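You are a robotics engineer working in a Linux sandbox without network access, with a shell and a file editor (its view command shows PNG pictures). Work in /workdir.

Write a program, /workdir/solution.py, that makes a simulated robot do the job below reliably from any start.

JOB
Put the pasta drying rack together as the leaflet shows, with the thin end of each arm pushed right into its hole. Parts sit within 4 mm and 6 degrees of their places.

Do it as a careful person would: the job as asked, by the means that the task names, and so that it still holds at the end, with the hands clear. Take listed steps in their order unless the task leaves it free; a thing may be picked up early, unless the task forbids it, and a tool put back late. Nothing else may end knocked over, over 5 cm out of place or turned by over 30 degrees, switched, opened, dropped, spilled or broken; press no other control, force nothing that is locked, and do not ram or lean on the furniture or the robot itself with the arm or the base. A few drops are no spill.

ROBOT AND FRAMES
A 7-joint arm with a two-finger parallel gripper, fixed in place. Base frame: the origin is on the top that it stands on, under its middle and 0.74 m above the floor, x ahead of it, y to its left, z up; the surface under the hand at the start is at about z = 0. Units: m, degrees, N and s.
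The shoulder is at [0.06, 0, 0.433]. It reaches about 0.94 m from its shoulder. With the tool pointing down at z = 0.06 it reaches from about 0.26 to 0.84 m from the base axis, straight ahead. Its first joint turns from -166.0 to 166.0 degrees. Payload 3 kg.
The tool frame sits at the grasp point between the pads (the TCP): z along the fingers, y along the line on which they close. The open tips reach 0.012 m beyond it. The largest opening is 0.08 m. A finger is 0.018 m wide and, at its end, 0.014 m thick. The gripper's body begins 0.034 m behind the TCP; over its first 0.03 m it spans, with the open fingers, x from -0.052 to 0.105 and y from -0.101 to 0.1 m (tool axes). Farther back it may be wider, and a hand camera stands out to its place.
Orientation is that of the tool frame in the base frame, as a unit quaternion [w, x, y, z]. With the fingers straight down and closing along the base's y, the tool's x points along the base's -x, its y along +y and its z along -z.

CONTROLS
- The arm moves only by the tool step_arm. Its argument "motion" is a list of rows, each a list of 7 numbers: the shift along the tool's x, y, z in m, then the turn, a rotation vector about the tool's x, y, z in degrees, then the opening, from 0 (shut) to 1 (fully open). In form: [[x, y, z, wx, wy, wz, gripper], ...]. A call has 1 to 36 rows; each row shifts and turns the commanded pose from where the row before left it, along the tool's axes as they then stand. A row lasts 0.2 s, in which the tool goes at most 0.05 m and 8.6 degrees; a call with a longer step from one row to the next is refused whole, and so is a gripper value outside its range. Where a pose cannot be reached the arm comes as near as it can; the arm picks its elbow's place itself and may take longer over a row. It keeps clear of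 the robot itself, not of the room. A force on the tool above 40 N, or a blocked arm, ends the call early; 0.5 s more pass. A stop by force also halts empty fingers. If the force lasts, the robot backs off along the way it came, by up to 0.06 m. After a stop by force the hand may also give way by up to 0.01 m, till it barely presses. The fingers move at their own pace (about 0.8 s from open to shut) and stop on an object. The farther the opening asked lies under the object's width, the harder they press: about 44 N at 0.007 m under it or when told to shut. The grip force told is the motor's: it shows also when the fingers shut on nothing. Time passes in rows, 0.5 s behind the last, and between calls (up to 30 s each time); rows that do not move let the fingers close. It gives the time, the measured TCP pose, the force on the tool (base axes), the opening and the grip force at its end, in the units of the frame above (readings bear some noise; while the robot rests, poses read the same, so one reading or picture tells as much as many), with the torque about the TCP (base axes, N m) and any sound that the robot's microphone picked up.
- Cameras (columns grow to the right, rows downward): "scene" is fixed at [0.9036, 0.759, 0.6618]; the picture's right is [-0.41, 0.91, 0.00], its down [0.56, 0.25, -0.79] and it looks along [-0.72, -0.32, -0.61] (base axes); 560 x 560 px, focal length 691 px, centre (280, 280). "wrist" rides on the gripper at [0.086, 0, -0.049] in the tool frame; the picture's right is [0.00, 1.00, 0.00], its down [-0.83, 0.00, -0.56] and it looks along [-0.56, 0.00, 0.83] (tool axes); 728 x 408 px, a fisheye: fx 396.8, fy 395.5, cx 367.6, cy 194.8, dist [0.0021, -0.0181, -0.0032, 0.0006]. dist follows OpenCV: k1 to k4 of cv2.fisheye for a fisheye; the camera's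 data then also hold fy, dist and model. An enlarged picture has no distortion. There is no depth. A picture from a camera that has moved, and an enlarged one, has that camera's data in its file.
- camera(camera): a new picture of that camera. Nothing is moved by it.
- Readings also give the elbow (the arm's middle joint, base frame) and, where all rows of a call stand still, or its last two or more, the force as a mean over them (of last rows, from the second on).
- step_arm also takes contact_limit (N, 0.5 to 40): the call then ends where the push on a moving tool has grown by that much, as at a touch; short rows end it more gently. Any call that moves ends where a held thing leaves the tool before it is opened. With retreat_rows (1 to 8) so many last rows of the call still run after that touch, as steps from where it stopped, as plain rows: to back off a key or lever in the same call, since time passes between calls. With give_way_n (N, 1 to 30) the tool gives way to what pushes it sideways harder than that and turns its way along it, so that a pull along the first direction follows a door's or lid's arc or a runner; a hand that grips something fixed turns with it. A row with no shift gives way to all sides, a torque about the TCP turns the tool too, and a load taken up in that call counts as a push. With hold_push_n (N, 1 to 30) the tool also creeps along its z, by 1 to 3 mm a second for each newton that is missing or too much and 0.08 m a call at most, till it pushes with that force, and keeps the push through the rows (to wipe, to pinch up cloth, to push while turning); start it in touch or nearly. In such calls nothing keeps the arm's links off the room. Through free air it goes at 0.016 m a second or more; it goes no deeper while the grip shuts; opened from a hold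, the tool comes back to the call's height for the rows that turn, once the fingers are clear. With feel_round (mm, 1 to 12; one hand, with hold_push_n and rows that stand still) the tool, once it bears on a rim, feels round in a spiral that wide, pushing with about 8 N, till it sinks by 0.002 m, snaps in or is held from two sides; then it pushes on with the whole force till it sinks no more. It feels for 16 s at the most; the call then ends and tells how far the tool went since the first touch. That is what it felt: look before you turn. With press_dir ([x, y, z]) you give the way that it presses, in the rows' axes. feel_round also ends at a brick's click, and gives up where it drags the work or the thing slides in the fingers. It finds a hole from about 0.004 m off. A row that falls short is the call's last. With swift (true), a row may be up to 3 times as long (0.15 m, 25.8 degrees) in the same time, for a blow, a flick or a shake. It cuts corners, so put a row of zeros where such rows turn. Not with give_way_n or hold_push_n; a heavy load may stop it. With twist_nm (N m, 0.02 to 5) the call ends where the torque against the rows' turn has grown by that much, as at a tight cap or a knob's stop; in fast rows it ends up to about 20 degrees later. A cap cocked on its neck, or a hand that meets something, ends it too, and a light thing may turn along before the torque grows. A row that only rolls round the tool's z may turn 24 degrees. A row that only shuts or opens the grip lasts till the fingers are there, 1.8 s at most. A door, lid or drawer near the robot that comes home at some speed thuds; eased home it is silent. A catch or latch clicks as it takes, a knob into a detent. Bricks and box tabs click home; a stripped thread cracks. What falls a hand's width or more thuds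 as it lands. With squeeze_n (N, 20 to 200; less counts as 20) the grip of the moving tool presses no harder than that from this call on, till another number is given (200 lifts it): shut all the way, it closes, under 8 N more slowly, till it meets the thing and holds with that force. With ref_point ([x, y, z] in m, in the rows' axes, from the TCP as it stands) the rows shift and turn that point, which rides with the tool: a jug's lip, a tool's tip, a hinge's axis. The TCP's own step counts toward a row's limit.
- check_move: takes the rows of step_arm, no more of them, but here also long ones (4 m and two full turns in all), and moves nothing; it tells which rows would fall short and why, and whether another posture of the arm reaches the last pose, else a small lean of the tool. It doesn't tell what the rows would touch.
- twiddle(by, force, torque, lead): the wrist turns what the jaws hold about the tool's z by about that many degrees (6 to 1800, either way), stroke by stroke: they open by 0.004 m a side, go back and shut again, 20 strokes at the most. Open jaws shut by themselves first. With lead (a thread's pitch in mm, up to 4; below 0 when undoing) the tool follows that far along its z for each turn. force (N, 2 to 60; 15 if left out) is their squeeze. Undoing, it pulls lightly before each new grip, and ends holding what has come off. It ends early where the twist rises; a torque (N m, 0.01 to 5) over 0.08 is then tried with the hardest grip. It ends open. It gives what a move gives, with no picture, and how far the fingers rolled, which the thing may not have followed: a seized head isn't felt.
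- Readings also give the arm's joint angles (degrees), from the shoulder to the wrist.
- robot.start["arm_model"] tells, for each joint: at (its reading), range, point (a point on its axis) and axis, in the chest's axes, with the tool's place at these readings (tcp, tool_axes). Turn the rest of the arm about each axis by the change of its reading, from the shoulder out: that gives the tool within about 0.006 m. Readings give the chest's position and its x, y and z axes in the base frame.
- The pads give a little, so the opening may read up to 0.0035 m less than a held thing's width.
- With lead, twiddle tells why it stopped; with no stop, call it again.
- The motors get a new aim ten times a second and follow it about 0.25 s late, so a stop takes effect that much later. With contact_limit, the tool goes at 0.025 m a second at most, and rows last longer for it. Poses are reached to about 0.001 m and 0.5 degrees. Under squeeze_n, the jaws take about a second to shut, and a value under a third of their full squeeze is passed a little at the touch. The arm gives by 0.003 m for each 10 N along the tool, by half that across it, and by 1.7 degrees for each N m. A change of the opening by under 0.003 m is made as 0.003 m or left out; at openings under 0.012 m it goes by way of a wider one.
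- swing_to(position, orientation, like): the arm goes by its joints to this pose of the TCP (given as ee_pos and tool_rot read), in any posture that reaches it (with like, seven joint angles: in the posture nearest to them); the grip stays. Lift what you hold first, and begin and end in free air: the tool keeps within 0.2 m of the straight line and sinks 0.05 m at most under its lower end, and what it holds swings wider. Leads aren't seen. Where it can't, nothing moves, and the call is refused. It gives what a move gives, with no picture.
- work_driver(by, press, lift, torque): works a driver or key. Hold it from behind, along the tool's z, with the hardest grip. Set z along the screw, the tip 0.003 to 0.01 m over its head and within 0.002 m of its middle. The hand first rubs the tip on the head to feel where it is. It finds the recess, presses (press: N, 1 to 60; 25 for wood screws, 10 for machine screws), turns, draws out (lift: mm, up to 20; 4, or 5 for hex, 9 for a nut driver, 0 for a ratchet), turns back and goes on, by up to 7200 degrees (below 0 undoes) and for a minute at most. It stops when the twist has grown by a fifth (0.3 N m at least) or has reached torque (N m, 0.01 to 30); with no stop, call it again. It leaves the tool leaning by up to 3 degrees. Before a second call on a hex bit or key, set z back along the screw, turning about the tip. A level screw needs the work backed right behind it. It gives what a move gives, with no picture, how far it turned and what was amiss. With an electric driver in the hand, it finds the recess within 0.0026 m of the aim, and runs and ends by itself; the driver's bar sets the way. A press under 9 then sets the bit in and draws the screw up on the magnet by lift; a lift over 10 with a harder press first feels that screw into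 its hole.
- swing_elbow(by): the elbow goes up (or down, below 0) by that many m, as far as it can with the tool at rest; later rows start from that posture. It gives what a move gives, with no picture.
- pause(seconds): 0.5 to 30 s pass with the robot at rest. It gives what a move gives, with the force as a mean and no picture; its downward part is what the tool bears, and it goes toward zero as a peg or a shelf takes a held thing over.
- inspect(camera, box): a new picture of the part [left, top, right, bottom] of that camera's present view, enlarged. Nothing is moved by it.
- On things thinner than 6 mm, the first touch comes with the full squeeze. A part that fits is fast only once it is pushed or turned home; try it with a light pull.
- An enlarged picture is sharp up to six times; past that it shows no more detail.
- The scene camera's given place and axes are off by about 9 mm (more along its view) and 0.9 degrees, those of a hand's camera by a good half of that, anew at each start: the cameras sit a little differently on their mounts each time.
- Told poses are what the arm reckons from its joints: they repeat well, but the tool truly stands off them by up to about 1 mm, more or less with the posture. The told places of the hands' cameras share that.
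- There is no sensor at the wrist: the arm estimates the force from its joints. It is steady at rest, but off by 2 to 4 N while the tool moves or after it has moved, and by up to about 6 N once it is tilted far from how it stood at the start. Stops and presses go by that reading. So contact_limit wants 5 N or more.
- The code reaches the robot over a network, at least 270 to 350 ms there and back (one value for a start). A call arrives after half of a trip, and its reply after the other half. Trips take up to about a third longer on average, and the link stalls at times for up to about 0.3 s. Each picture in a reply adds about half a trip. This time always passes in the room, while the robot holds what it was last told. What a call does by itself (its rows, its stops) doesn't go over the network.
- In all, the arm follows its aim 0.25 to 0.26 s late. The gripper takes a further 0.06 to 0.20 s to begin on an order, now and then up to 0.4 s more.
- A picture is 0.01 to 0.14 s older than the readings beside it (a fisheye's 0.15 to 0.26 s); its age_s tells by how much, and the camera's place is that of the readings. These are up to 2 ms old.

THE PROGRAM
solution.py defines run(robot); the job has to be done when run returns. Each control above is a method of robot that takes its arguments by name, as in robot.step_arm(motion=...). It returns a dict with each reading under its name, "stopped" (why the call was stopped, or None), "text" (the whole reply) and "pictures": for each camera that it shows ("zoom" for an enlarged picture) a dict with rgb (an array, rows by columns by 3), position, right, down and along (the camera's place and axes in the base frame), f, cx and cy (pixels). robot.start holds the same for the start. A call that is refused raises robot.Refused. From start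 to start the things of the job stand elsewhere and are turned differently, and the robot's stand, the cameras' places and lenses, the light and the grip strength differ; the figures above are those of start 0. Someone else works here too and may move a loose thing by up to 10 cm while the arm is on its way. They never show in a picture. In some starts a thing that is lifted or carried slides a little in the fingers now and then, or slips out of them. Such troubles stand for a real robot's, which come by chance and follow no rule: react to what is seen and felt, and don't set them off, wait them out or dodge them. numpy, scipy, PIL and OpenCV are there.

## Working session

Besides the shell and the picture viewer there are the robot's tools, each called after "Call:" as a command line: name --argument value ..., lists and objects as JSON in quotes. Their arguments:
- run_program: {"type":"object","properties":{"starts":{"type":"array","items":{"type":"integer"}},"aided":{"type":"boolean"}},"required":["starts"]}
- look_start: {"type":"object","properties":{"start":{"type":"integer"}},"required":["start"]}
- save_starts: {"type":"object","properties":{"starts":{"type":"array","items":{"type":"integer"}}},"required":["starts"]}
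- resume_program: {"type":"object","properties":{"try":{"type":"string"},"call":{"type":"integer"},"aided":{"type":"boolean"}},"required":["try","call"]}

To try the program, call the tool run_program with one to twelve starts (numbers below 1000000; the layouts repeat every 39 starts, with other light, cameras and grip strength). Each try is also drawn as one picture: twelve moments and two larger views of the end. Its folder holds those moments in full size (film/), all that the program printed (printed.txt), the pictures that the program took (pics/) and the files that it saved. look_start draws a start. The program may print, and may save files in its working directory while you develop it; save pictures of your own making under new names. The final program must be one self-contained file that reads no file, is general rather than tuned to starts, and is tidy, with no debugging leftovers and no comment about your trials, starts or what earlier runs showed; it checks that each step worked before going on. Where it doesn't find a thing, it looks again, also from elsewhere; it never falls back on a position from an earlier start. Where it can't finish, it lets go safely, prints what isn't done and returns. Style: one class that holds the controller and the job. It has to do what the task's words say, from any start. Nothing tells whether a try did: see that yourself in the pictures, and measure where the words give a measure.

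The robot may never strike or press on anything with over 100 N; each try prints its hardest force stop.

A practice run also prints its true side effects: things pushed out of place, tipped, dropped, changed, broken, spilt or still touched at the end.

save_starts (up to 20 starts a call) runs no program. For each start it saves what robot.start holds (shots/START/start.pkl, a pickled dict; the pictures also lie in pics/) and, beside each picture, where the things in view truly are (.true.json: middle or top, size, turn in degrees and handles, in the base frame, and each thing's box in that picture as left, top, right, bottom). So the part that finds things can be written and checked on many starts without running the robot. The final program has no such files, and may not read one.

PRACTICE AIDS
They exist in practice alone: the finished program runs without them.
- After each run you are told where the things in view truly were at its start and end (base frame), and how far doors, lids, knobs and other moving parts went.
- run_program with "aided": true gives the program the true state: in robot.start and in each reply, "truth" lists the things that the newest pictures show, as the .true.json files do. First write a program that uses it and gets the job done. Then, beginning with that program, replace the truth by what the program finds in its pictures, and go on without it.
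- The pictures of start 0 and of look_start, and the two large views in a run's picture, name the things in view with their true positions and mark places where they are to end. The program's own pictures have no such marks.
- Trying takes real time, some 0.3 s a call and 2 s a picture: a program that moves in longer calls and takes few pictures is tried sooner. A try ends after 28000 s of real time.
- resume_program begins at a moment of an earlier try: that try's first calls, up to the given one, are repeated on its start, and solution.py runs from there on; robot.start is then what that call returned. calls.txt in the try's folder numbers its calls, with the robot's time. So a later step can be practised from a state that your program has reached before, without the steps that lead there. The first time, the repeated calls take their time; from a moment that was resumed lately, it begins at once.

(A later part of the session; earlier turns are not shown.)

```bash
cd /workdir && cat src/g_job.py
```

```text
    # ---- The post and the head ----

    def press_on(self, seat, pokes):
        """Lowers the held part onto its seat, trying at each of the offsets. Returns whether it came to bear there."""
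        for x, y in pokes:
            target = self.carrying(seat @ shift(x, y, 0))
            self.glide(shift(0.036 * Z) @ target, 0.01)
            self.glide(shift(-0.012 * Z) @ target, 0.002, contact_limit=9)
            if -0.009 < self.tool[2, 3] - target[2, 3] < 0.011:
                self.glide(shift(Z * (self.tool[2, 3] - self.aim[2, 3])) @ self.aim, 0.002)
                return True
            self.glide(shift(0.036 * Z) @ target, 0.01)
        self.glide(shift(0.07 * Z) @ target, 0.01)
        return False

    def over_seat(self, seats):
        """Carries the held part over the handiest of several equal seats, and returns that."""
        strokes = [[shift(rise * Z) @ self.carrying(seat) for rise in (0.075, 0.035, 0)] for seat in seats]
        number = self.go(strokes, [0] * len(seats), opening=OPENINGS[self.held[0]])
        if number is None:
            raise RuntimeError(f"The {self.held[0]} can't be brought to its place.")
        return seats[number]

    def centre_camera(self):
        """The pads centre what they hold, so an offset that shows there is the camera's. Far views stay as they are."""
        aside = 1.25 * self.held[1][1, 3]
        self.mount = self.mount @ nudge([-aside, 0, 0, 0, aside / 0.35, 0])

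    def mount_post(self):
        """Step 2: the post goes into the foot."""
        foot, taken = self.parts['foot'], self.held
        if self.view(middle_of('foot', foot), 0.28, 0):
            picture = self.picture()
            self.measure_load(picture)
            self.centre_camera()
            self.held = taken
            foot, support = self.fit_lying('foot', [foot], [picture], 0.003)
            if support < 0.6:
                raise RuntimeError("The foot isn't where it was.")
            self.parts['foot'] = foot
        seat = self.over_seat([self.home('post') @ turn(Z, 90 * k) @ turn(X, 180) for k in range(4)])
        self.measure_load(self.zoom(apply(self.tool @ self.held[1], [-0.02 * Z, 0.07 * Z]), 0.02))
        slid = np.linalg.norm(apply(self.held[1], POST_REACH * Z) - apply(taken[1], POST_REACH * Z)) > 0.004
        self.held = ('post', self.squared(*self.held)) if slid else taken
        if not self.press_on(seat, POKES):
            raise RuntimeError("The post didn't go into the foot.")
        self.leave_on_rack()

    def leave_on_rack(self):
        """Lets go of the post or the head and looks whether it stays."""
        kind = self.held[0]
        self.fixed.add(kind)
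        self.parts[kind] = self.home(kind)
        self.let_go(self.aim @ shift(-0.055 * Z))
        self.check_rack()
        if kind not in self.fixed:
            raise RuntimeError(f"The {kind} didn't stay in its place.")

    def mount_head(self):
        """Step 3: the head goes onto the post. Its square socket fits one way in two."""
        for pokes, twist in itertools.product((POKES[:1], POKES[:5]), (0, 45)):
            seat = self.over_seat([self.home('head') @ turn(Z, 90 * k + twist) for k in range(4)])
            picture = self.picture()
            self.measure_load(picture)
            post, support = self.measure_post(picture)
            if support < 0.5:
                raise RuntimeError("The post isn't where it was.")
            lean = apply(post, Z * POST_REACH) - apply(self.home('post'), Z * POST_REACH)
            if self.press_on(shift(lean * [1, 1, 0]) @ seat, pokes):
                self.leave_on_rack()
                return
        raise RuntimeError("The head didn't go onto the post.")

    # ---- The arms ----

    @staticmethod
    def open_holes(filled):
        """Steps 4 and 5: the holes square to the foot's sides come before the diagonal ones."""
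        return [hole for hole in range(0, 8, 2) if hole not in filled] or [h for h in range(8) if h not in filled]

    def follow_head(self, picture, hole=None):
        """Measures where the head now leans to."""
        head, support = self.measure_head(picture, hole)
        if support < 0.6:
            raise RuntimeError("The head isn't where it was.")
        self.parts['head'] = head

    def face_picture(self, hole):
        return self.zoom(apply(self.seat(hole), [(0, 0.024, -0.035), (0, -0.024, -0.035), (0.01, 0, 0.01)]), 0.003)

    def insertion(self, hole, roll, grip):
        """The tool's poses with an arm's tip over the head, drawn back, before the hole, just in, further and past home."""
        return [shift(rise * Z) @ self.seat(hole, ENTRY_SLOPE, PIN - depth) @ turn(Z, roll) @ np.linalg.inv(grip)
                for depth, rise in ((0.042, 0.03), (-0.01, 0.03), (-0.007, 0), (0.007, 0), (0.011, 0), (PIN + 0.007, 0))]

    def mount_arm(self):
        """The held arm goes into a hole, unless it has swung in the fingers so that another way is needed."""
        options, grip = list(itertools.product(self.open_holes(self.filled), ROLLS)), self.held[1]
        number = self.go([self.insertion(hole, roll, grip) for hole, roll in options],
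                         [abs(roll) / 25 + 10 * (hole != self.next_hole) for hole, roll in options],
                         opening=OPENINGS['arm'], loaded=3)
        if number is None:
            raise RuntimeError("The arm can't be brought to a hole.")
        hole, roll = options[number]
        for rise in (0, -0.001, 0.001):
            picture = self.zoom(np.vstack([apply(self.parts['head'], SHAPES['head'][0]), self.tool[:3, 3]]), 0.006)
            self.measure_load(picture)
            if gap(grip, self.held[1])[1] > 6:
                return
            self.follow_head(picture)
            if self.enter(hole, roll, rise):
                self.push_home(hole)
                return
        raise RuntimeError("The arm didn't find its hole.")

    def eased(self, target, rise):
        """Poses that go to the target and there ease the held arm up and down, so that its pin doesn't bind."""
        return between(self.aim, target, 0.002, 1) + [shift(rise * share * Z) @ target
                                                     for share in (0.5, 1, 1, 0.5, 0, -0.5, -1, -1, -0.5, 0)]

    def pin_depth(self, hole):
        """How far the held arm's pin is in a hole, wherever it has pushed the head; 0 if that doesn't show."""
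        head, support = self.measure_head(self.face_picture(hole), hole)
        seat = head @ np.linalg.inv(self.parts['head']) @ self.seat(hole)
        return (np.linalg.inv(seat) @ self.tool @ self.held[1])[2, 3] + PIN if support > 0.6 else 0

    def enter(self, hole, roll, rise):
        """From over the head, sets the held arm's pin in a hole. Returns whether it went in, and else goes back.

        A pin that rests on the rim tips the post through its play, and the hole rises with that. A pin
        that the head follows on the way back is in after all.
        """
        over, back, before, just_in, further, _ = shift(rise * Z) @ self.insertion(hole, roll, self.held[1])
        self.run_rows(between(self.aim, back, 0.015, 4) + between(back, before, 0.01, 4) + [before])
        for target, enough in ((just_in, 0.0035), (shift(0.0015 * Z) @ further, 0.0035), (before, 0.001)):
            self.run_rows(self.eased(target, 0.0015), contact_limit=9)
            if self.pin_depth(hole) > enough:
                return True
        self.run_rows(between(self.aim, back, 0.01, 4) + between(back, over, 0.015, 4) + [over])
        return False

    def push_home(self, hole):
        """Pushes the held arm in till the post has given all it can, lets go and looks how far in it is."""
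        head = self.parts['head']
        twist = heading((np.linalg.inv(head) @ self.home('head'))[:3, 0])
        seat = head @ turn(Z, np.clip(twist, -2.5, 2.5)) @ np.linalg.inv(head) @ self.seat(hole, ENTRY_SLOPE)
        inward = unit(seat[:3, 2] * [1, 1, 0])
        pivot = apply(self.parts['foot'], Z * FOOT_HEIGHT) + POST_HALF * inward
        lean = np.degrees((head - self.home('head'))[:3, 3] @ inward / (head[2, 3] - pivot[2]))
        target = self.carrying(axes(seat[:3, 3], (self.tool @ self.held[1])[:3, 0], seat[:3, 2]))
        for angle, rise in ((1.3, 0.001), (1.9, 0.0015), (2.3, 0.002)):
            give = shift(pivot) @ turn(np.cross(Z, inward), angle - np.clip(lean - 0.5, 0, 1)) @ shift(-pivot)
            self.run_rows(self.eased(give @ target, rise), contact_limit=9)
            if self.pin_depth(hole) > PIN - SEATED:
                break
        away = self.aim @ shift(-0.035 * Z)
        overhang = ((away @ self.wrist @ self.mount)[:3, 3] - seat[:3, 3]) @ inward + PIN
        self.let_go(shift(-inward * np.clip(overhang - 0.006, 0, 0.025)) @ away)
        self.filled.add(hole)
        picture = self.face_picture(hole)
        self.follow_head(picture, hole)
        out, support = self.measure_arm(picture, hole)
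        if support < 0.6:
            raise RuntimeError("The arm didn't stay in its hole.")
        self.standing_out[hole] = out

    def push_again(self, hole):
        """Takes hold of an arm that stands out of its hole and pushes it home."""
        out = self.standing_out.pop(hole)
        arm = self.seat(hole, -SAG * out, out)
        self.filled.remove(hole)
        self.move_part('arm', None, arm)
        if not (self.take_hold('arm', arm, self.grips('arm'), in_hole=True) and self.held):
            raise RuntimeError("An arm that stands out can't be reached.")
        self.push_home(hole)

    def onward_costs(self, grips, strokes):
        """For each of several strokes of an arm, how awkward it is with each of the grips."""
        held = np.array([self.squared('arm', np.linalg.inv(on)) for _, on, _ in grips])
        _, samples, groups = np.unique(held[:, 0].round(2), True, True, axis=0)
        costs = np.full((len(strokes), len(samples)), np.inf)
        strokes = [stroke @ grip for stroke in np.array(strokes) for grip in np.linalg.inv(held[samples])]
        for number, _, cost in self.choose(strokes, [0] * len(strokes), OPENINGS['arm'], loaded=0)[::-1]:
            costs.flat[number] = cost
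        return costs[:, groups]

    def hole_costs(self, grips):
        """For each empty hole, how awkward it is to put an arm in with each of the grips."""
        filled, costs = self.filled, {}
        for hole in set(range(8)) - filled:
            self.filled = filled | {0, 2, 4, 6} if hole % 2 else filled
            by_roll = self.onward_costs(grips, [self.insertion(hole, roll, np.eye(4)) for roll in ROLLS])
            costs[hole] = (by_roll + np.abs(ROLLS)[:, None] / 25).min(0)
        self.filled = filled
        return costs

    def ways_to_take(self, arms, grips):
        """For each lying arm the grips that reach it: their numbers, their costs and which holes' arms would bar them."""
        strokes = np.array([[arm @ above, arm @ on] for arm in arms for above, on, _ in grips])
        ranked = self.choose(strokes, [cost for *_, cost in grips] * len(arms), OPENINGS['arm'], 0.0015, loaded=0)
        if not ranked:
            return [(np.zeros(0, int), np.zeros(0), np.zeros((0, 8), bool))] * len(arms)
        numbers, first, costs = map(np.array, zip(*ranked))
        postures = np.vstack([first, self.solve(strokes[numbers, 1], first, 6, 0.05)[0]])
        room = [self.clearance(postures, OPENINGS['arm'], False, self.boxes([('arm', self.seat(hole))]))
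                for hole in range(8)]
        barred = np.reshape(room, (8, 2, -1)).min(1).T < 0.014
        which, numbers = np.divmod(numbers, len(grips))
        return [(numbers[which == k], costs[which == k], barred[which == k]) for k in range(len(arms))]

    def schedule(self, grips, hole_costs):
        """Orders the loose arms and the holes so that the rack bars the way to as few arms as can be.

        Returns (arm, hole, whether the arm has first to be laid elsewhere) for each.
        """
        ways = [self.ways_to_take([arm], grips)[0] for arm in self.loose_arms]

        @functools.cache
        def step_cost(arm, hole, filled):
            numbers, costs, barred = ways[arm]
            costs = (costs + hole_costs[hole][numbers])[~barred[:, list(filled)].any(1)]
            return costs.min(initial=RELAY_COST)

        @functools.cache
        def best(arms, filled):
            plans = []
            for arm, hole in itertools.product(arms, self.open_holes(filled)):
                cost, (rest_cost, rest) = step_cost(arm, hole, filled), best(arms - {arm}, filled | {hole})
                plans.append((cost + rest_cost, [(arm, hole, cost == RELAY_COST)] + rest))
            return min(plans, default=(0, []))

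        plan = best(frozenset(range(len(ways))), frozenset(self.filled))[1]
        return [(self.loose_arms[arm], hole, barred) for arm, hole, barred in plan]

    def fetch_arm(self):
        """Picks up the next arm, or first one that couldn't be taken in its turn and has to be laid elsewhere."""
        def pick(arm, grips, onward):
            grips = [(above, on, cost + more) for (above, on, cost), more in zip(grips, onward) if more < np.inf]
            return grips and self.pick('arm', arm, grips)

        grips, any_grips = self.grips('arm'), self.grips('arm', any_way=True)
        hole_costs = self.hole_costs(grips)
        plan = self.schedule(grips, hole_costs)
        self.next_hole = None
        spots = self.free_spots() if any(barred for *_, barred in plan) else []
        if spots:
            costs = self.onward_costs(any_grips, [[shift(0.05 * Z) @ spot, shift(0.008 * Z) @ spot] for spot, _ in spots])
            costs = (costs + [[cost] for _, cost in spots]).min(0)
            if any(pick(arm, any_grips, costs) for arm, _, barred in plan if barred):
                return
        for arm, hole, _ in plan:
            self.next_hole = hole if hole in self.open_holes(self.filled) else plan[0][1]
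            if pick(arm, grips, hole_costs[self.next_hole]):
                return
        raise RuntimeError('No loose arm can be taken.')

    # ---- The job ----

    def advance(self):
        """Does the next piece of the job. Returns whether the rack is complete."""
        if self.stale and not (self.held and self.held[0] != 'arm'):
            self.take_stock()
        unseated = [hole for hole, out in self.standing_out.items() if out > SEATED]
        if self.held and (self.stale or self.misfits > 2 or not self.mountable()):
            self.set_aside()
        elif self.held:
            self.misfits += 1
            {'post': self.mount_post, 'head': self.mount_head, 'arm': self.mount_arm}[self.held[0]]()
        elif 'head' not in self.fixed:
            kind = 'head' if 'post' in self.fixed else 'post'
            if kind not in self.parts or not self.pick(kind, self.parts[kind], self.grips(kind)):
                raise RuntimeError(f"The {kind} can't be taken.")
        elif unseated:
            self.push_again(unseated[0])
        elif len(self.filled) < 8:
            self.fetch_arm()
        else:
            self.check_rack()
            self.stale = len(self.filled) < 8
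            return not self.stale and max(self.standing_out.values()) <= SEATED
        return False

    def mountable(self):
        """Whether the held part is the one that is due, and held so that it can go in."""
        kind, grip = self.held
        if kind == 'arm':
            return 'head' in self.fixed and self.next_hole is not None and np.linalg.norm(grip[:3, 3]) > 0.03
        return kind == 'post' or 'post' in self.fixed

    def give_up(self):
        """Lays down what is held, draws back and tells what is left to do."""
        try:
            if self.held:
                self.set_aside()
            if self.board is not None:
                self.view(self.board[:3, 3], 0.5, 0)
        except RuntimeError as setback:
            print(setback)
        if self.held:
            self.glide(shift(-self.aim[2, 3] * Z) @ self.aim, 0.005, contact_limit=6)
            self.let_go(self.aim @ shift(-0.05 * Z))
        left = [f'the {kind} is not in place' for kind in ('post', 'head') if kind not in self.fixed]
        seated = sum(out <= SEATED for out in self.standing_out.values())
        print('Not done:', ', '.join(left + [f'{8 - seated} of the 8 arms are not seen right in their holes']) + '.')

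    def build(self):
        """Works on till the rack is complete or many tries in a row have brought it no further."""
        furthest = tries = 0
        while tries < 40:
            try:
                if self.advance():
                    print('The rack is put together.')
                    return
                tries += 1
            except RuntimeError as setback:
                print(setback)
                self.stale = True
                tries += 3
            if len(self.fixed) + len(self.filled) > furthest:
                furthest, tries = len(self.fixed) + len(self.filled), 0
        self.give_up()


def run(robot):
    RackBuilder(robot).build()
```

```bash
cd /workdir && cat src/c_vision.py src/d_find.py
```

```text
    # ---- Pictures ----

    def keep(self, picture):
        """Adds the told camera pose, the hand's state and a smoothed copy to a picture."""
        frame = pose(np.column_stack([picture[key] for key in ('right', 'down', 'along')]), picture['position'])
        smooth = cv2.GaussianBlur(picture['rgb'].astype(np.float32), (0, 0), 0.8)
        return dict(picture, frame=frame, smooth=smooth, width=self.width, load=self.held, mounted=True)

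    def picture(self):
        return self.keep(self.robot.camera(camera='wrist')['pictures']['wrist'])

    def zoom(self, points, border=0.008):
        """An enlarged wrist picture of the part of the view that shows these points."""
        seen = apply(np.linalg.inv(self.tool @ self.wrist @ self.mount), points)
        pixels = self.project(self.lens, seen)
        size = np.array(self.lens['rgb'].shape[1::-1])
        reach = np.ptp(np.clip(pixels, 0, size), axis=0).max() / 2 + border * self.lens['f'] / seen[:, 2].mean()
        reach = np.clip(reach, 40, size[1] / 2)
        middle = np.clip((pixels.min(0) + pixels.max(0)) / 2, reach, size - reach)
        box = np.r_[middle - reach, middle + reach].round().astype(int).tolist()
        return self.keep(self.robot.inspect(camera='wrist', box=box)['pictures']['zoom'])

    def eye(self, picture):
        """Where the camera truly stood."""
        return picture['frame'] @ self.mount if picture['mounted'] else picture['frame']

    def hand_in(self, picture):
        return picture['frame'] @ np.linalg.inv(self.wrist)

    @staticmethod
    def project(picture, points):
        """Pixels of points given in the camera's frame."""
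        flat = points[..., :2] / np.maximum(points[..., 2:], 1e-4)
        if 'dist' in picture:
            radius = np.linalg.norm(flat, axis=-1, keepdims=True) + 1e-9
            angle = np.arctan(radius)
            flat = flat * angle * np.polyval([*picture['dist'][::-1], 1], angle ** 2) / radius
        return flat * [picture['f'], picture.get('fy', picture['f'])] + [picture['cx'] - 0.5, picture['cy'] - 0.5]

    def in_sight(self, picture, points, boxes=()):
        """Which points lie in the picture with neither the hand nor one of the boxes before them."""
        eye = self.eye(picture)
        seen = apply(np.linalg.inv(eye), points)
        pixels = self.project(picture, seen)
        clear = (seen[:, 2] > 0.015) & ((pixels > 3) & (pixels < np.array(picture['rgb'].shape[1::-1]) - 4)).all(1)
        boxes = list(boxes)
        if picture['mounted']:
            for side, (y, z, half) in itertools.product((-1, 1), FINGER_BOXES):
                frame = self.hand_in(picture) @ shift(0, side * (picture['width'] / 2 + y), z)
                boxes.append((frame, half, 0.0015))
            if picture['load']:
                kind, grip = picture['load']
                boxes += self.boxes([(kind, self.hand_in(picture) @ grip)], 0.001)
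        for frame, half, padding in boxes:
            back = np.linalg.inv(frame)
            origin = apply(back, eye[:3, 3])
            rays = apply(back, points) - origin + 1e-12
            hits = (np.array([-1, 1])[:, None, None] * (np.array(half) + padding) - origin) / rays
            enter, leave = hits.min(0).max(1), hits.max(0).min(1)
            clear &= (enter > leave) | (enter > 1) | (leave < 0)
        return clear

    # ---- Measuring parts by their outlines ----

    def outline(self, picture, kind, place):
        """Points along a part's outline in its own frame, their normals in the picture, and which are on its rim."""
        view = np.linalg.inv(self.eye(picture)) @ place
        near = np.linalg.norm(view[:3, 3]) < picture['f'] / 4000
        pieces = [apply(view, corners) for corners in SHAPES[kind] + FACES.get(kind, []) * int(near)]
        solids = set(range(len(SHAPES[kind])))
        flats = [np.float32(piece[:, :2] / np.maximum(piece[:, 2:], 0.002)) for piece in pieces]
        hulls = [cv2.convexHull(flat, returnPoints=False).ravel() for flat in flats]
        points, normals, rims = [], [], []
        for k, (piece, hull) in enumerate(zip(pieces, hulls)):
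            first, along = piece[hull], piece[np.roll(hull, -1)] - piece[hull]
            lengths = np.linalg.norm(self.project(picture, first + along) - self.project(picture, first), axis=1)
            ends = np.r_[0, np.cumsum(np.minimum(lengths, 3000) + 1e-6)]
            side, share = np.divmod(np.interp(np.arange(2, ends[-1], 5), ends, np.arange(len(ends))), 1)
            side = side.astype(int)
            on = first[side] + share[:, None] * along[side]
            tangent = unit(self.project(picture, on + 1e-4 * unit(along[side])) - self.project(picture, on))
            outer = np.ones(len(on), bool)
            for other in solids - {k} if k in solids else ():
                ring = flats[other][hulls[other]]
                out = unit((np.roll(ring, -1, 0) - ring)[:, ::-1] * [1, -1])
                outer &= (((on[:, :2] / on[:, 2:])[:, None] - ring) * out).sum(2).max(1) > 2 / picture['f']
            points.append(on[outer])
            normals.append(tangent[outer, ::-1] * [1, -1])
            rims += [k in solids] * outer.sum()
        return apply(np.linalg.inv(view), np.vstack(points)), np.vstack(normals), np.array(rims, bool)

    @staticmethod
    def edges(picture, pixels, normals, reach, on_table):
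        """How far along each normal the best edge lies, in pixels, and whether there is one.

        On the pale table an arm's shadow stands out more than the arm, so there the hue counts most.
        """
        steps = np.arange(-reach - 1.5, reach + 1.6, 0.5)
        profile = 0
        for aside in (-1.5, 0, 1.5):
            spots = np.float32(pixels[:, None] + steps[:, None] * normals[:, None]
                               + aside * normals[:, None, ::-1] * [1, -1])
            profile += cv2.remap(picture['smooth'], spots[..., 0], spots[..., 1], cv2.INTER_CUBIC,
                                 borderMode=cv2.BORDER_REPLICATE) / 3
        warmth = profile[..., 0] - profile[..., 2]
        warmth *= WARMTH_WEIGHT / (profile[..., 0] + profile[..., 2] + 30) if on_table else 1.4
        profile = np.dstack([profile, warmth])
        strength, steps = np.linalg.norm(profile[:, 2:] - profile[:, :-2], axis=2), steps[1:-1]
        left, here, right = strength[:, :-2], strength[:, 1:-1], strength[:, 2:]
        score = here * ((here >= left) & (here > right)) * np.exp(-0.5 * (steps[1:-1] / reach) ** 2)
        best = np.arange(len(pixels)), score.argmax(1)
        bend = np.minimum(left[best] - 2 * here[best] + right[best], -1e-6)
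        return steps[1:-1][best[1]] + 0.25 * (left[best] - right[best]) / bend, score[best] > 4

    def fit(self, things, pictures, reach, boxes=(), calibrate=False):
        """Lays the outlines of things on the edges in the pictures.

        Each thing is (kind, guessed pose, spread), the spread being how far the guess may be
        off along and about its own axes (m, degrees). With calibrate, the wrist camera's seat
        is fitted too. Returns for each thing its pose, its support (the share of its outline
        that lies on edges) and how many points of that outline are in sight.
        """
        spreads = np.array([spread for _, _, spread in things] + [MOUNT_SPREAD], float)
        spreads[:, 3:] = np.radians(spreads[:, 3:])
        spreads = spreads.ravel() * np.repeat([1] * len(things) + [calibrate], 6)
        moves, mount = np.zeros((len(things) + 1, 6)), self.mount
        for reach in [*np.geomspace(reach, 0.0006, 2 + int(np.log2(reach / 0.0004))), 0.0004, 0.0004]:
            rows, misses, support = [], [], np.zeros((len(things), 2))
            for (k, (kind, guess, _)), picture in itertools.product(enumerate(things), pictures):
                place = guess @ nudge(moves[k])
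                points, normals, on_rim = self.outline(picture, kind, place)
                shown = self.in_sight(picture, apply(place, points), boxes)
                if shown.sum() < 5:
                    continue
                view = np.linalg.inv(self.eye(picture)) @ place
                points, normals, seen = points[shown], normals[shown], apply(view, points[shown])
                pixels = self.project(picture, seen)
                window = max(2.0, reach * picture['f'] / np.median(np.linalg.norm(seen, axis=1)))
                miss, found = self.edges(picture, pixels, normals, window, kind == 'arm' and guess[2, 3] < BOARD_TOP)
                support[k] += np.exp(-(2 * miss[found] / window) ** 2).sum(), on_rim[shown].sum()
                slope = np.column_stack([((self.project(picture, seen + 1e-6 * way) - pixels) * normals).sum(1) / 1e-6
                                         for way in np.eye(3)])
                own = slope @ view[:3, :3]
                row = np.zeros((len(miss), len(moves), 6))
                row[:, k] = np.c_[own, np.cross(points, own)]
                row[:, -1] = -np.c_[slope, np.cross(seen, slope)] * picture['mounted']
                rows.append(row[found].reshape(-1, len(spreads)) * spreads / (window / 4))
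                misses.append(miss[found] / (window / 4))
            if not rows:
                break
            rows, misses = np.vstack(rows), np.concatenate(misses)
            so_far, step = moves.ravel() / np.maximum(spreads, 1e-12), np.zeros(len(spreads))
            for softness in (4, 2, 1, 1, 1, 1):
                weighted = rows.T * 0.15 / (1 + ((rows @ step - misses) / softness) ** 2)
                step = np.linalg.solve(weighted @ rows + np.eye(len(step)), weighted @ misses - so_far)
            moves += (step * spreads).reshape(-1, 6)
            self.mount = mount @ nudge(moves[-1])
        return [(guess @ nudge(move), hits / max(count, 30), max(count, 30))
                for (_, guess, _), move, (hits, count) in zip(things, moves, support)]

    # ---- Finding things by their colours ----

    def along_sight(self, picture, points, height):
        """The points slid along their lines of sight to that height."""
        eye = self.eye(picture)[:3, 3]
        return eye + (points - eye) * (eye[2] - height) / (eye[2] - points[..., 2:])

    def chart(self, picture, frame, reach, cell, boxes=()):
        """Maps of how much a square on a level plane looks like the table, the board and pale and dark wood."""
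        side = np.arange(-round(reach / cell), round(reach / cell) + 1) * cell
        points = apply(frame, np.dstack([*np.meshgrid(side, side), np.zeros((len(side),) * 2)]))
        pixels = np.float32(self.project(picture, apply(np.linalg.inv(self.eye(picture)), points)))
        shown = self.in_sight(picture, self.along_sight(picture, points.reshape(-1, 3), BOARD_TOP), boxes)
        sample = np.log(picture['smooth'][::4, ::4].reshape(-1, 3) + 2)
        low, high = np.percentile(sample[:, 1], [55, 85])
        white = np.median(sample[(sample[:, 1] >= low) & (sample[:, 1] <= high)], axis=0)
        tint = np.log(cv2.remap(picture['smooth'], pixels[..., 0], pixels[..., 1], cv2.INTER_LINEAR) + 2) - white
        red, green, blue = tint.transpose(2, 0, 1)
        warmth = red - blue
        wood = ramp(warmth, 0.15, 0.3) * ramp(green - blue, 0.08, 0.16) * ramp(red - green, -0.1, 0)
        pale = ramp(green + 4 * (2 * green - red - blue), -0.6, -0.2)
        maps = [ramp(np.abs(warmth), 0.2, 0.1) * ramp(green, -0.6, -0.35),
                ramp(warmth, -0.06, -0.14) * ramp(green, -1.5, -1.1) * ramp(green - blue, 0.1, 0),
                wood * pale, wood * (1 - pale)]
        return np.float32(np.dstack(maps) * shown.reshape(*green.shape, 1))

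    @staticmethod
    def search(maps, cell, pattern, angles):
        """How well a pattern matches the maps at each cell, and at which angle it does best."""
        reach = max(np.hypot(*np.abs(np.reshape(box, (2, 2))).max(1)) for box, _ in pattern)
        x, y = np.meshgrid(*[np.arange(-int(reach / cell) - 1, int(reach / cell) + 2) * cell] * 2)
        best, best_angle = np.full(maps.shape[:2], -np.inf), np.zeros(maps.shape[:2])
        for angle in angles:
            c, s = np.cos(np.radians(angle)), np.sin(np.radians(angle))
            u, v, kernel = c * x + s * y, c * y - s * x, 0
            for (left, right, near, far), weights in pattern:
                inside = ramp(np.minimum(np.minimum(u - left, right - u), np.minimum(v - near, far - v)),
                              -cell / 2, cell / 2)
                kernel += np.float32(inside[..., None] / inside.sum() * weights)
            score = sum(cv2.filter2D(maps[..., k], -1, kernel[..., k], borderType=cv2.BORDER_CONSTANT)
                        for k in range(4) if kernel[..., k].any())
            best_angle[score > best], best = angle, np.maximum(score, best)
        return best, best_angle

    def matches(self, kind, picture, frame, reach, boxes=()):
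        """Where round a frame a thing's pattern matches, best first. The poses' x runs along the pattern's."""
        height, cell, angles = SEARCHES[kind]
        frame = frame @ shift(Z * height)
        score, angle = self.search(self.chart(picture, frame, reach, cell, boxes), cell, PATTERNS[kind], angles)
        rows, columns = np.nonzero((score >= cv2.dilate(score, np.ones((5, 5)))) & (score > 0.5))
        middle = len(score) // 2
        return [frame @ shift((c - middle) * cell, (r - middle) * cell, 0) @ turn(Z, angle[r, c])
                for r, c in sorted(zip(rows, columns), key=lambda spot: -score[spot])]

    def floors(self, point):
        """The heights of what a part may be resting on at a point, the likeliest first."""
        x, y, _ = apply(np.linalg.inv(self.board), point)
        on_foot = 'foot' in self.parts and np.abs(
            apply(np.linalg.inv(self.parts['foot']), point)[:2]).max() < FOOT_HALF + 0.015
        outside = max(abs(x) - BOARD_HALF[0], abs(y) - BOARD_HALF[1])
        options = [(BOARD_TOP + FOOT_HEIGHT, on_foot), (RAIL_TOP, 0.12 < abs(x) < 0.31 and -0.15 < y < 0.06),
                   (BOARD_TOP, outside < 0.015), (0, outside > -0.015)]
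        return [height for height, possible in options if possible]

    def guesses(self, kind, picture, match):
        """The poses that a thing may have whose pattern matched there."""
        middle, along = match[:3, 3], match[:3, 0]
        if kind in ('board', 'foot'):
            return [axes(middle * [1, 1, 0] + Z * BOARD_TOP * (kind == 'foot'), along, Z)]
        if kind == 'head':
            return [axes(self.along_sight(picture, middle, floor + 0.028) - 0.028 * Z, along, Z) @ turn(Z, yaw)
                    for floor in self.floors(middle) for yaw in (0, 15, 30)]
        radius, half = (POST_HALF, POST_REACH) if kind == 'post' else (ARM_RADIUS, ARM_LENGTH / 2)
        ends = middle - half * along, middle + half * along
        heights = [(floor, floor) for floor in self.floors(middle)]
        heights += [pair for pair in itertools.product(*map(self.floors, ends)) if pair[0] != pair[1]]
        poses = []
        for pair in heights:
            a, b = (self.along_sight(picture, end, floor + radius) for end, floor in zip(ends, pair))
            level = axes((a + b) / 2, Z, b - a)
            core = np.linspace(a, b, 30)
            if self.room(core.T[None], radius, self.rails()).item() > -0.004:
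                poses += [level] if kind == 'post' else [level @ turn(X, flip) @ shift(Z * half) for flip in (0, 180)]
        return poses

    def best_fit(self, kind, guesses, pictures, reach, spread, boxes=()):
        """Of the fits from several guesses, the likeliest first, the one that explains most, and its support."""
        fits = [self.fit([(kind, guess, spread)], pictures, reach, boxes)[0] for guess in guesses]
        merits = [(support - 0.35 - 0.002 * rank) * count for rank, (_, support, count) in enumerate(fits)]
        return fits[np.argmax(merits)][:2] if fits else (None, 0)

    def fit_lying(self, kind, guesses, pictures, reach, boxes=()):
        """The best fit of a loose part: flat on what is known to be under it, unless it clearly lies otherwise."""
        if kind not in ('post', 'arm'):
            return self.best_fit(kind, guesses, pictures, reach, SPREADS[kind], boxes)
        flat = self.best_fit(kind, [guess for guess in guesses if abs(guess[2, 2]) < 0.02], pictures, reach,
                             SPREADS[kind], boxes)
        free = flat if flat[1] > 0.75 else self.best_fit(kind, guesses, pictures, reach, SPREADS['aslant'], boxes)
        if free[1] < flat[1] + 0.08:
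            return flat
        height, tilt = middle_of(kind, free[0])[2], abs(free[0][2, 2]) * ARM_LENGTH / 2
        differs = flat[0] is None or abs(height - middle_of(kind, flat[0])[2]) + tilt > 0.007
        return free if differs and height - tilt > 0.001 else flat

    def spot(self, kind, pictures, count=1):
        """Finds up to so many more parts of a kind."""
        found = []
        for picture in pictures:
            known = [(k, place) for k, place in self.things() if kind != 'foot' and (k != 'foot' or kind == 'head')]
            masks = self.boxes(known + [(kind, place) for place in found], 0.002)
            for match in self.matches(kind, picture, self.board @ shift(0, -0.1, 0), 0.6, masks)[:count + 3]:
                if len(found) < count and apply(np.linalg.inv(self.board), match[:3, 3])[1] < 0.2:
                    place, support = self.fit_lying(kind, self.guesses(kind, picture, match), pictures, 0.006,
                                                    self.boxes(known))
                    others = found + [other for k, other in known if k == kind]
                    if support > 0.5 and all(np.linalg.norm(middle_of(kind, place) - middle_of(kind, other)) > 0.006
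                                             for other in others):
                        found.append(place)
            if len(found) == count:
                break
        return found

    def view(self, target, distance, facing, spread=180, lean=0):
        """Moves so that the wrist camera sees a point from that distance, if it can.

        The camera's side of the hand points toward `facing`, give or take `spread`, and
        the line of sight leans that way by about `lean`.
        """
        sight = self.wrist[:3, 3] + distance * turn(Y, -SIGHT)[:3, 2]
        poses, costs = [], []
        for yaw, pitch, bank in itertools.product(range(-150, 181, 30), (0, -15, 12), (0, -15, 15, -30, 30)):
            if abs(yaw) <= spread or (spread == 0 and yaw == 180):
                down = turn(Z, facing + yaw) @ turn(X, 180)
                poses.append([shift(target) @ down @ turn(X, bank) @ turn(Y, SIGHT + lean + pitch) @ shift(-sight)])
                costs.append(abs(pitch) / 20 + abs(bank) / 25 + (abs(yaw) / 120 if 0 < spread < 180 else 0))
        return self.go(poses, costs, least=0.02) is not None
```

```bash
cd /workdir && cat src/e_stock.py dev/x.py dev/g1.py dev/mk.sh tools/off.py tools/ed.py
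```

```text
    # ---- Taking stock ----

    def find_board(self):
        """Finds the board roughly, from the scene camera or else by looking round with the hand."""
        for bearing in (None, None, 0, 50, -50, 100, -100):
            if bearing is None:
                picture = dict(self.keep(self.robot.camera(camera='scene')['pictures']['scene']), mounted=False)
            elif self.view(apply(turn(Z, bearing), 0.5 * X), 0.55, bearing, 0):
                picture = self.picture()
            for match in self.matches('board', picture, np.eye(4), 1.0)[:1]:
                self.board = self.guesses('board', picture, match)[0]
                return
        raise RuntimeError('The board with the parts is nowhere to be seen.')

    def outlooks(self):
        """Pictures of the board and the table round it, from one side after another."""
        for x, y, distance, facing, leeway in OUTLOOKS:
            if self.view(apply(self.board, (x, y, 0.02)), distance, heading(self.board[:3, 0]) + facing, leeway):
                picture = self.picture()
                self.bare.append(self.chart(picture, self.board, 0.5, 0.01)[..., 0])
                yield picture

    def calibrate(self, pictures, things, reach):
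        """Fits the board, some parts and the wrist camera's seat to the same pictures."""
        things = [('board', self.board)] + things
        fits = self.fit([(kind, place, SPREADS[kind]) for kind, place in things], pictures, reach, calibrate=True)
        self.board = fits[0][0]
        if fits[0][1] < 0.45:
            self.board, self.mount = None, np.eye(4)
            raise RuntimeError("The board isn't where it seemed to be.")

    def missing(self):
        """How many of each kind are not accounted for."""
        kinds = [kind for kind, _ in self.things() + ([self.held] if self.held else [])]
        return {kind: count - kinds.count(kind) for kind, count in KIT.items() if kinds.count(kind) < count}

    def take_stock(self):
        """Finds all parts, first where they were, looking from more and more sides while one is missing."""
        fresh = self.board is None
        if fresh:
            self.find_board()
        self.bare = []
        if not self.held:
            self.set_opening(FULL_OPENING)
        outlooks = self.outlooks()
        pictures = list(itertools.islice(outlooks, 3))
        if fresh and pictures:
            for match in self.matches('board', pictures[0], self.board, 0.45)[:1]:
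                self.board = self.guesses('board', pictures[0], match)[0]
            self.calibrate(pictures, [], 0.025)
        while not self.place_foot(pictures):
            further = next(outlooks, None)
            if further is None:
                raise RuntimeError("The foot can't be found.")
            pictures = [further] + pictures[:3]
        if self.source is not None:
            self.check_rack()
        for kind, place in self.things():
            if self.is_loose(kind, place):
                seen, support = self.fit_lying(kind, [place], pictures, 0.003, self.others(place))
                self.move_part(kind, place, seen if support > 0.5 else None)
        while True:
            for kind, count in self.missing().items():
                for place in self.spot(kind, pictures, count):
                    self.move_part(kind, None, place)
            further = next(outlooks, None) if self.missing() else None
            if further is None:
                break
            pictures = [further] + pictures[:3]
        if fresh:
            self.calibrate(pictures, self.things(), 0.003)
        self.stale = False

    def is_loose(self, kind, place):
        return any(place is arm for arm in self.loose_arms) if kind == 'arm' else kind not in self.fixed | {'foot'}

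    def others(self, place):
        """The boxes of the parts that may hide the one at that place."""
        return self.boxes([(kind, other) for kind, other in self.things() if other is not place and kind != 'foot'])

    def place_foot(self, pictures):
        """Finds the foot; what is fixed to it goes with it. Returns whether it was seen."""
        for found in self.spot('foot', pictures):
            turned = heading((np.linalg.inv(self.parts.get('foot', found)) @ found)[:3, 0])
            self.parts['foot'] = found @ turn(Z, -90 * round(turned / 90))
            self.parts.update({kind: self.home(kind) for kind in self.fixed})
            return True
        return False

    def measure_head(self, picture, hole=None):
        """The head's pose on the post, which has some play, and how well it fits the picture.

        A picture of one hole's face doesn't tell the head's height, and there it may be pushed far along that hole.
        """
        home = self.home('head')
        head = self.parts['head'] if 'head' in self.fixed else home
        grid = [np.array([x, y, 0]) for x, y in itertools.product((0, 1, -1), repeat=2)]
        if hole is None:
            head, offsets = shift(Z * (home[2, 3] - head[2, 3])) @ head, [0.004 * way for way in grid]
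        else:
            offsets = [0.003 * k * turn(Z, 45 * hole)[:3, 0] for k in sorted(range(-4, 5), key=abs)]
        masks = self.boxes([('arm', self.seat(filled) @ shift(-PIN * Z)) for filled in self.filled])
        for reach in (0.002, 0.0006, 0.0006):
            spread = (0.003, 0.003, 0.0007 if hole is None and reach < 0.001 else 0.0001, 0.1, 0.1, 2)
            head, support = self.best_fit('head', [head @ shift(way) for way in offsets], [picture], reach, spread, masks)
            offsets = [0.0012 * way for way in grid]
        top = apply(head, Z * HEAD_HEIGHT)
        return axes(top, head[:3, 0], top - self.post_pivot()) @ shift(-Z * HEAD_HEIGHT), support

    def measure_post(self, picture):
        return self.best_fit('post', [self.home('post')], [picture], 0.003, (0.002, 0.002, 0.0005, 0.5, 0.5, 1))

    def post_pivot(self):
        return apply(self.parts['foot'], Z * (FOOT_HEIGHT - TENON / 2))

    def shoulder_gap(self, picture, hole):
        """How far an arm's shoulder stands off the head: the first edge on the way in that is too sharp for a shadow."""
        outs, angles = np.arange(0.016, -0.0005, -0.0001), np.radians(np.arange(-70, 71, 2))
        skin = apply(self.seat(hole, 0), np.dstack(np.broadcast_arrays(
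            ARM_RADIUS * np.cos(angles), ARM_RADIUS * np.sin(angles), -PIN - outs[:, None])))
        pixels = np.float32(self.project(picture, apply(np.linalg.inv(self.eye(picture)), skin)))
        shade = np.log(5 + cv2.remap(picture['smooth'], pixels[..., 0], pixels[..., 1], cv2.INTER_LINEAR))
        shown = self.in_sight(picture, skin.reshape(-1, 3), self.boxes([('head', self.parts['head'])], 0.0004))
        shown = shown.reshape(len(outs), -1)
        bend = (np.abs(shade[8:] - 2 * shade[4:-4] + shade[:-8]).mean(2) * shown[8:] * shown[:-8]).mean(1)
        return outs[8 + np.argmax(bend > 0.19)] if bend.max() > 0.19 else 0.0

    def measure_arm(self, picture, hole):
        """How far the arm of a hole stands out of it, and how well it fits the picture."""
        out = self.shoulder_gap(picture, hole)
        return out, self.best_fit('arm', [self.seat(hole, -SAG * out, out)], [picture], 0.002,
                                  SPREADS['in hole'], self.boxes([('head', self.parts['head'])], 0.0005))[1]

    def check_rack(self):
        """Looks at what stands on the foot, and from further sides while less is seen than should be there."""
        top = apply(self.home('head'), Z * HOLE_HEIGHT)
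        fixed, standing_out = set(), {}
        for leeway in (180, 60, 60):
            moved = self.view(top, 0.2, heading(self.tool[:3, 0]) + 120, leeway, 0 if 'head' in self.fixed else 20)
            if not moved and leeway == 180:
                raise RuntimeError("The rack can't be looked at.")
            picture = self.zoom(top + 0.06 * np.array([X, -X, Y, -Y, 0.2 * Z, -Z]))
            head, support = self.measure_head(picture)
            if support > HEAD_SEEN:
                fixed, self.parts['head'] = {'post', 'head'}, head
                for hole in range(8):
                    out, support = self.measure_arm(picture, hole)
                    if support > 0.6:
                        standing_out[hole] = out
            elif self.measure_post(picture)[1] > 0.8:
                fixed.add('post')
            if fixed >= self.fixed and set(standing_out) >= self.filled:
                break
        self.fixed, self.filled, self.standing_out = fixed, set(standing_out), standing_out
        if fixed:
            self.parts['post'] = self.home('post')

import pickle, time, traceback, io
np.set_printoptions(precision=2,suppress=True,linewidth=160)
inv=np.linalg.inv
def six(a,b):
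    d=inv(a)@b; return np.r_[d[:3,3]*1e3,Rotation.from_matrix(d[:3,:3]).as_rotvec(degrees=True)]
class Wrap:
    def __init__(s,r,base=0): s.r=r; s.n=base; s.start=r.start; s.Refused=r.Refused; s.refused=[]; s.truth=[]
    def __getattr__(s,k):
        f=getattr(s.r,k)
        def g(**a):
            s.n+=1
            try: r=f(**a); s.truth.append((s.n,k,[(t['name'],t['centre'],t.get('yaw')) for t in r.get('truth',[]) if t['name'].startswith('rack')])) if isinstance(r,dict) and r.get('truth') else 0; return r
            except s.Refused as e: s.n-=1; s.refused.append((s.n,str(e)[:300])); raise
        return g
class Dev(RackBuilder):
    def __init__(s,robot,state=None):
        s.log=[]; s.states={}; s.t=0; s.lines=[]
        if state is None: super().__init__(Wrap(robot)); s.first=robot.start['arm_model'],robot.start['chest position']
        else:
            s.__dict__.update(state); s.robot=Wrap(robot,state['ncall']); s.log=[]; s.states={}; s.lines=[]
    def say(s,*a): s.lines.append('[%d %.0fs p%d] '%(s.robot.n,s.t,len(s.log))+' '.join(str(x) for x in a))
    def keep(s,p):
        p=super().keep(p); q={k:v for k,v in p.items() if k not in('smooth','rgb')}; q['jpg']=cv2.imencode('.png',p['rgb'])[1]; q['call']=s.robot.n; q['mount']=getattr(s,'mount',np.eye(4)); s.log.append(q); return p
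    def read(s,r):
        s.t=r['time']; snd=[l for l in r.get('text','').splitlines() if 'sound' in l or 'hear' in l]
        if r.get('stopped') or snd: s.say('   stop',(r.get('stopped') or '')[:70],'z %.1f'%(r['ee_pos'][2]*1e3),'F',r['ft_force'],'w',r['grip_width'],snd or '')
        return super().read(r)
    def best_fit(s,kind,guesses,pictures,reach,spread,boxes=()):
        r=super().best_fit(kind,guesses,pictures,reach,spread,boxes)
        import sys; who=sys._getframe(1).f_code.co_name
        if who=='fit_lying': who=sys._getframe(2).f_code.co_name
        if r[0] is None or who=='measure_head' and reach>0.001: s.second=False; return r
        if who=='measure_head' and not s.second: s.second=True; return r
        if r[1]>0.45 and who!='spot' or who not in('spot','measure_arm'): s.log[-1].setdefault('fits',[]).append((kind,r[0],r[1]))
        if who not in('spot','measure_arm'): s.say('   fit',who,kind,'%.2f'%r[1],six(guesses[0],r[0]).round(1))
        return r
    def measure_arm(s,p,h):
        r=super().measure_arm(p,h)
        if r[1]>0.4 or h in s.filled: s.say('   arm',h,'out %.1f sup %.2f'%(r[0]*1e3,r[1]))
        return r
    def shoulder_gap(s,p,h):
        import sys
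        r=super().shoulder_gap(p,h)
        if sys._getframe(1).f_code.co_name!='measure_arm': s.say('   gap',h,'%.1f'%(r*1e3))
        return r
    def pin_depth(s,h):
        r=super().pin_depth(h); s.say('   depth %.1f'%(r*1e3)); return r
    def schedule(s,*a):
        r=super().schedule(*a); s.say('   plan',*['%s>%d%s'%(apply(inv(s.board),middle_of('arm',x))[:2].round(2),h,'*'*int(b)) for x,h,b in r]); return r
    def snapshot(s):
        s.ncall=s.robot.n; s.states[s.ncall]=pickle.dumps({k:v for k,v in s.__dict__.items() if k not in('robot','log','states','lines')})
    def advance(s):
        s.snapshot()
        try: return super().advance()
        except RuntimeError as e: s.say('SETBACK',e); print('[%d]'%s.robot.n,end=' '); raise
    def save(s):
        s.snapshot(); pickle.dump(s.robot.truth,open('truth.pkl','wb')); pickle.dump(s.log,open('log.pkl','wb')); pickle.dump(s.states,open('states.pkl','wb')); open('trace.txt','w').write('\n'.join(s.lines+['REFUSED %s %s'%r for r in s.robot.refused])+'\n')
def traced(name):
    def f(s,*a,**k):
        s.say(name,*[x for x in a if isinstance(x,(str,int))]); t=time.process_time()
        r=getattr(RackBuilder,name)(s,*a,**k)
        if name=='take_stock': s.say('   stock',list(s.parts),len(s.loose_arms),'fixed',s.fixed,s.filled,'mount',six(np.eye(4),s.mount).round(1))
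        if name=='take_hold': s.say('   held',r,s.width,s.held and six(np.eye(4),s.held[1]).round(0),apply(inv(s.board),middle_of(a[0],a[1])).round(3))
        if name=='enter': s.say('   entered',r)
        return r
    setattr(Dev,name,f)
for n in 'take_stock take_hold set_aside mount_post mount_head mount_arm push_home push_again check_rack give_up press_on enter'.split():
    if hasattr(RackBuilder,n): traced(n)
def resume(robot,run,call):
    import glob
    return Dev(robot,pickle.loads(pickle.load(open(glob.glob('/workdir/runs/%s/states.pkl'%run)[0],'rb'))[call]))
def drive(b,f=None):
    try: (f or b.build)()
    except Exception: print(traceback.format_exc()[-1200:])
    finally: b.save(); print("refused",[n for n,_ in b.robot.refused],"calls",b.robot.n,'time',b.t,'cpu %.0f'%time.process_time())
def tr(b,label=''):
    r=b.robot.camera(camera='scene'); b.scene=r['pictures']['scene']; T=r['truth']
    f=[t for t in T if t['name']=='rack foot'][0]; c=np.array(f['centre']); out=[]
    for t in T:
        if t['name'] in('rack head','rack arm') and t['centre'][2]>0.1:
            v=np.array(t['centre'])-c; out.append('%s r%.1f@%.0f z%.0f %s'%(t['name'][5],np.hypot(*v[:2])*1e3,heading(v),t['centre'][2]*1e3,t['foot_top_z'] if 'arm' in t['name'] else t['yaw']))
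    print(label,*out)
def szoom(b,P,size):
    c=b.scene; v=np.array(P)-c['position']; z=v@c['along']; u=v@c['right']/z*c['f']+c['cx']+14; w=v@c['down']/z*c['f']+c['cy']; h=size/2/z*c['f']
    u=np.clip(u,h,560-h); w=np.clip(w,h,560-h); b.keep(b.robot.inspect(camera='scene',box=[float(x) for x in(u-h,w-h,u+h,w+h)])['pictures']['zoom'])
def run(robot):
    b=resume(robot,'023_start50',187); drive(b)
cd /workdir; cat src/*.py dev/x.py dev/$1.py > solution.py
# offline helpers: load the solution's pieces, make a builder with true poses
import glob, pickle, json, numpy as np, time, sys
src=''.join(open(f).read() for f in sorted(glob.glob('/workdir/src/*.py')))
exec(compile(src,'sol','exec'),globals())
np.set_printoptions(precision=3,suppress=True,linewidth=160)
class Fake:
    class Refused(Exception): pass
    def __init__(s,n): s.start=pickle.load(open(f'/workdir/shots/{n}/start.pkl','rb'))
def hd(deg): return np.array([np.cos(np.radians(deg)),np.sin(np.radians(deg)),0])
def truth(n):
    T=json.load(open(f'/workdir/shots/{n}/pics/000_scene.true.json'))['things']
    g=lambda k:[t for t in T if t['name']=='rack '+k]
    arms=g('arm'); C=np.array([a['centre'] for a in arms]); ex=unit(C[7]-C[3]); ey=np.cross(Z,ex)
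    board=axes(C.mean(0)*[1,1,0]+0.045*ey,ex,Z)
    f,p,h=g('foot')[0],g('post')[0],g('head')[0]
    parts=dict(foot=axes(np.r_[f['centre'][:2],0.012],hd(f['yaw']),Z),post=axes(np.array(p['centre']),Z,hd(p['yaw']+90)),head=axes(np.r_[h['centre'][:2],0.012],hd(h['yaw']),Z))
    return board,parts,[axes(c+ey*ARM_LENGTH/2,Z,ey) for c in C]
def builder(n):
    b=RackBuilder(Fake(n)); b.board,b.parts,b.loose_arms=truth(n); return b
def logs(b,run,n):
    L=pickle.load(open(f'/workdir/runs/{run:03d}_start{n}/log.pkl','rb')); out=[]
    for p in L:
        q=b.keep(p); q['width']=p.get('width',0.08); out.append(q)
    return out
def six(a,b):
    d=np.linalg.inv(a)@b; return np.r_[d[:3,3]*1e3,Rotation.from_matrix(d[:3,:3]).as_rotvec(degrees=True)]
inv=np.linalg.inv
def load(run):
    d=glob.glob('/workdir/runs/%s*'%run)[0]; L=pickle.load(open(d+'/log.pkl','rb')); S=pickle.load(open(d+'/states.pkl','rb'))
    for p in L:
        p['rgb']=cv2.imdecode(p['jpg'],1); p['smooth']=cv2.GaussianBlur(p['rgb'].astype(np.float32),(0,0),0.8)
    def at(call):
        b=RackBuilder.__new__(RackBuilder); b.__dict__.update(pickle.loads(S[max([c for c in S if c<=call] or [min(S)])])); return b
    return L,at
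def draw(b,p,fits,size=None):
    im=p['rgb'][...,::-1].copy(); im=np.clip(im*(200/np.percentile(im,95)),0,255).astype(np.uint8); k=1
    if size: k=size/im.shape[0]; im=cv2.resize(im,None,fx=k,fy=k,interpolation=cv2.INTER_AREA)
    for kind,place,*_ in fits:
        pts,n,_=b.outline(p,kind,place); P=apply(place,pts); ok=b.in_sight(dict(p,load=None if p['load'] and p['load'][0]==kind else p['load']),P)
        px=(b.project(p,apply(inv(b.eye(p)),P))+0.5)*k-0.5
        for q,o in zip(px,ok):
            if np.abs(q).max()<5000: cv2.circle(im,tuple(np.round(q).astype(int).tolist()),1 if o else 0,((0,255,0) if kind!='arm' else (255,80,0)) if o else (0,0,255),-1)
    return im
def montage(ims,cols,f='out/a.png'):
    h=max(i.shape[0] for i in ims); w=max(i.shape[1] for i in ims); rows=-(-len(ims)//cols); M=np.zeros((rows*h,cols*w,3),np.uint8)
    for k,i in enumerate(ims): M[k//cols*h:k//cols*h+i.shape[0],k%cols*w:k%cols*w+i.shape[1]]=i
    cv2.imwrite(f,M)
def sub(f,a,b):
    f='/workdir/'+f; s=open(f).read(); assert s.count(a)==1,(f,a,s.count(a)); open(f,'w').write(s.replace(a,b))
def method(name,new):
    import glob,re
    for f in glob.glob('/workdir/src/*.py'):
        s=open(f).read(); m=re.search(r'(    @staticmethod\n)?    def %s\('%name,s)
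        if m:
            e=re.search(r'\n(\n    def |\n    @|\n    # ----|\n\ndef )|\Z',s[m.end():]); j=m.end()+e.start()
            open(f,'w').write(s[:m.start()]+new.strip('\n')+(s[j:] or '\n')); return
    raise KeyError(name)
```

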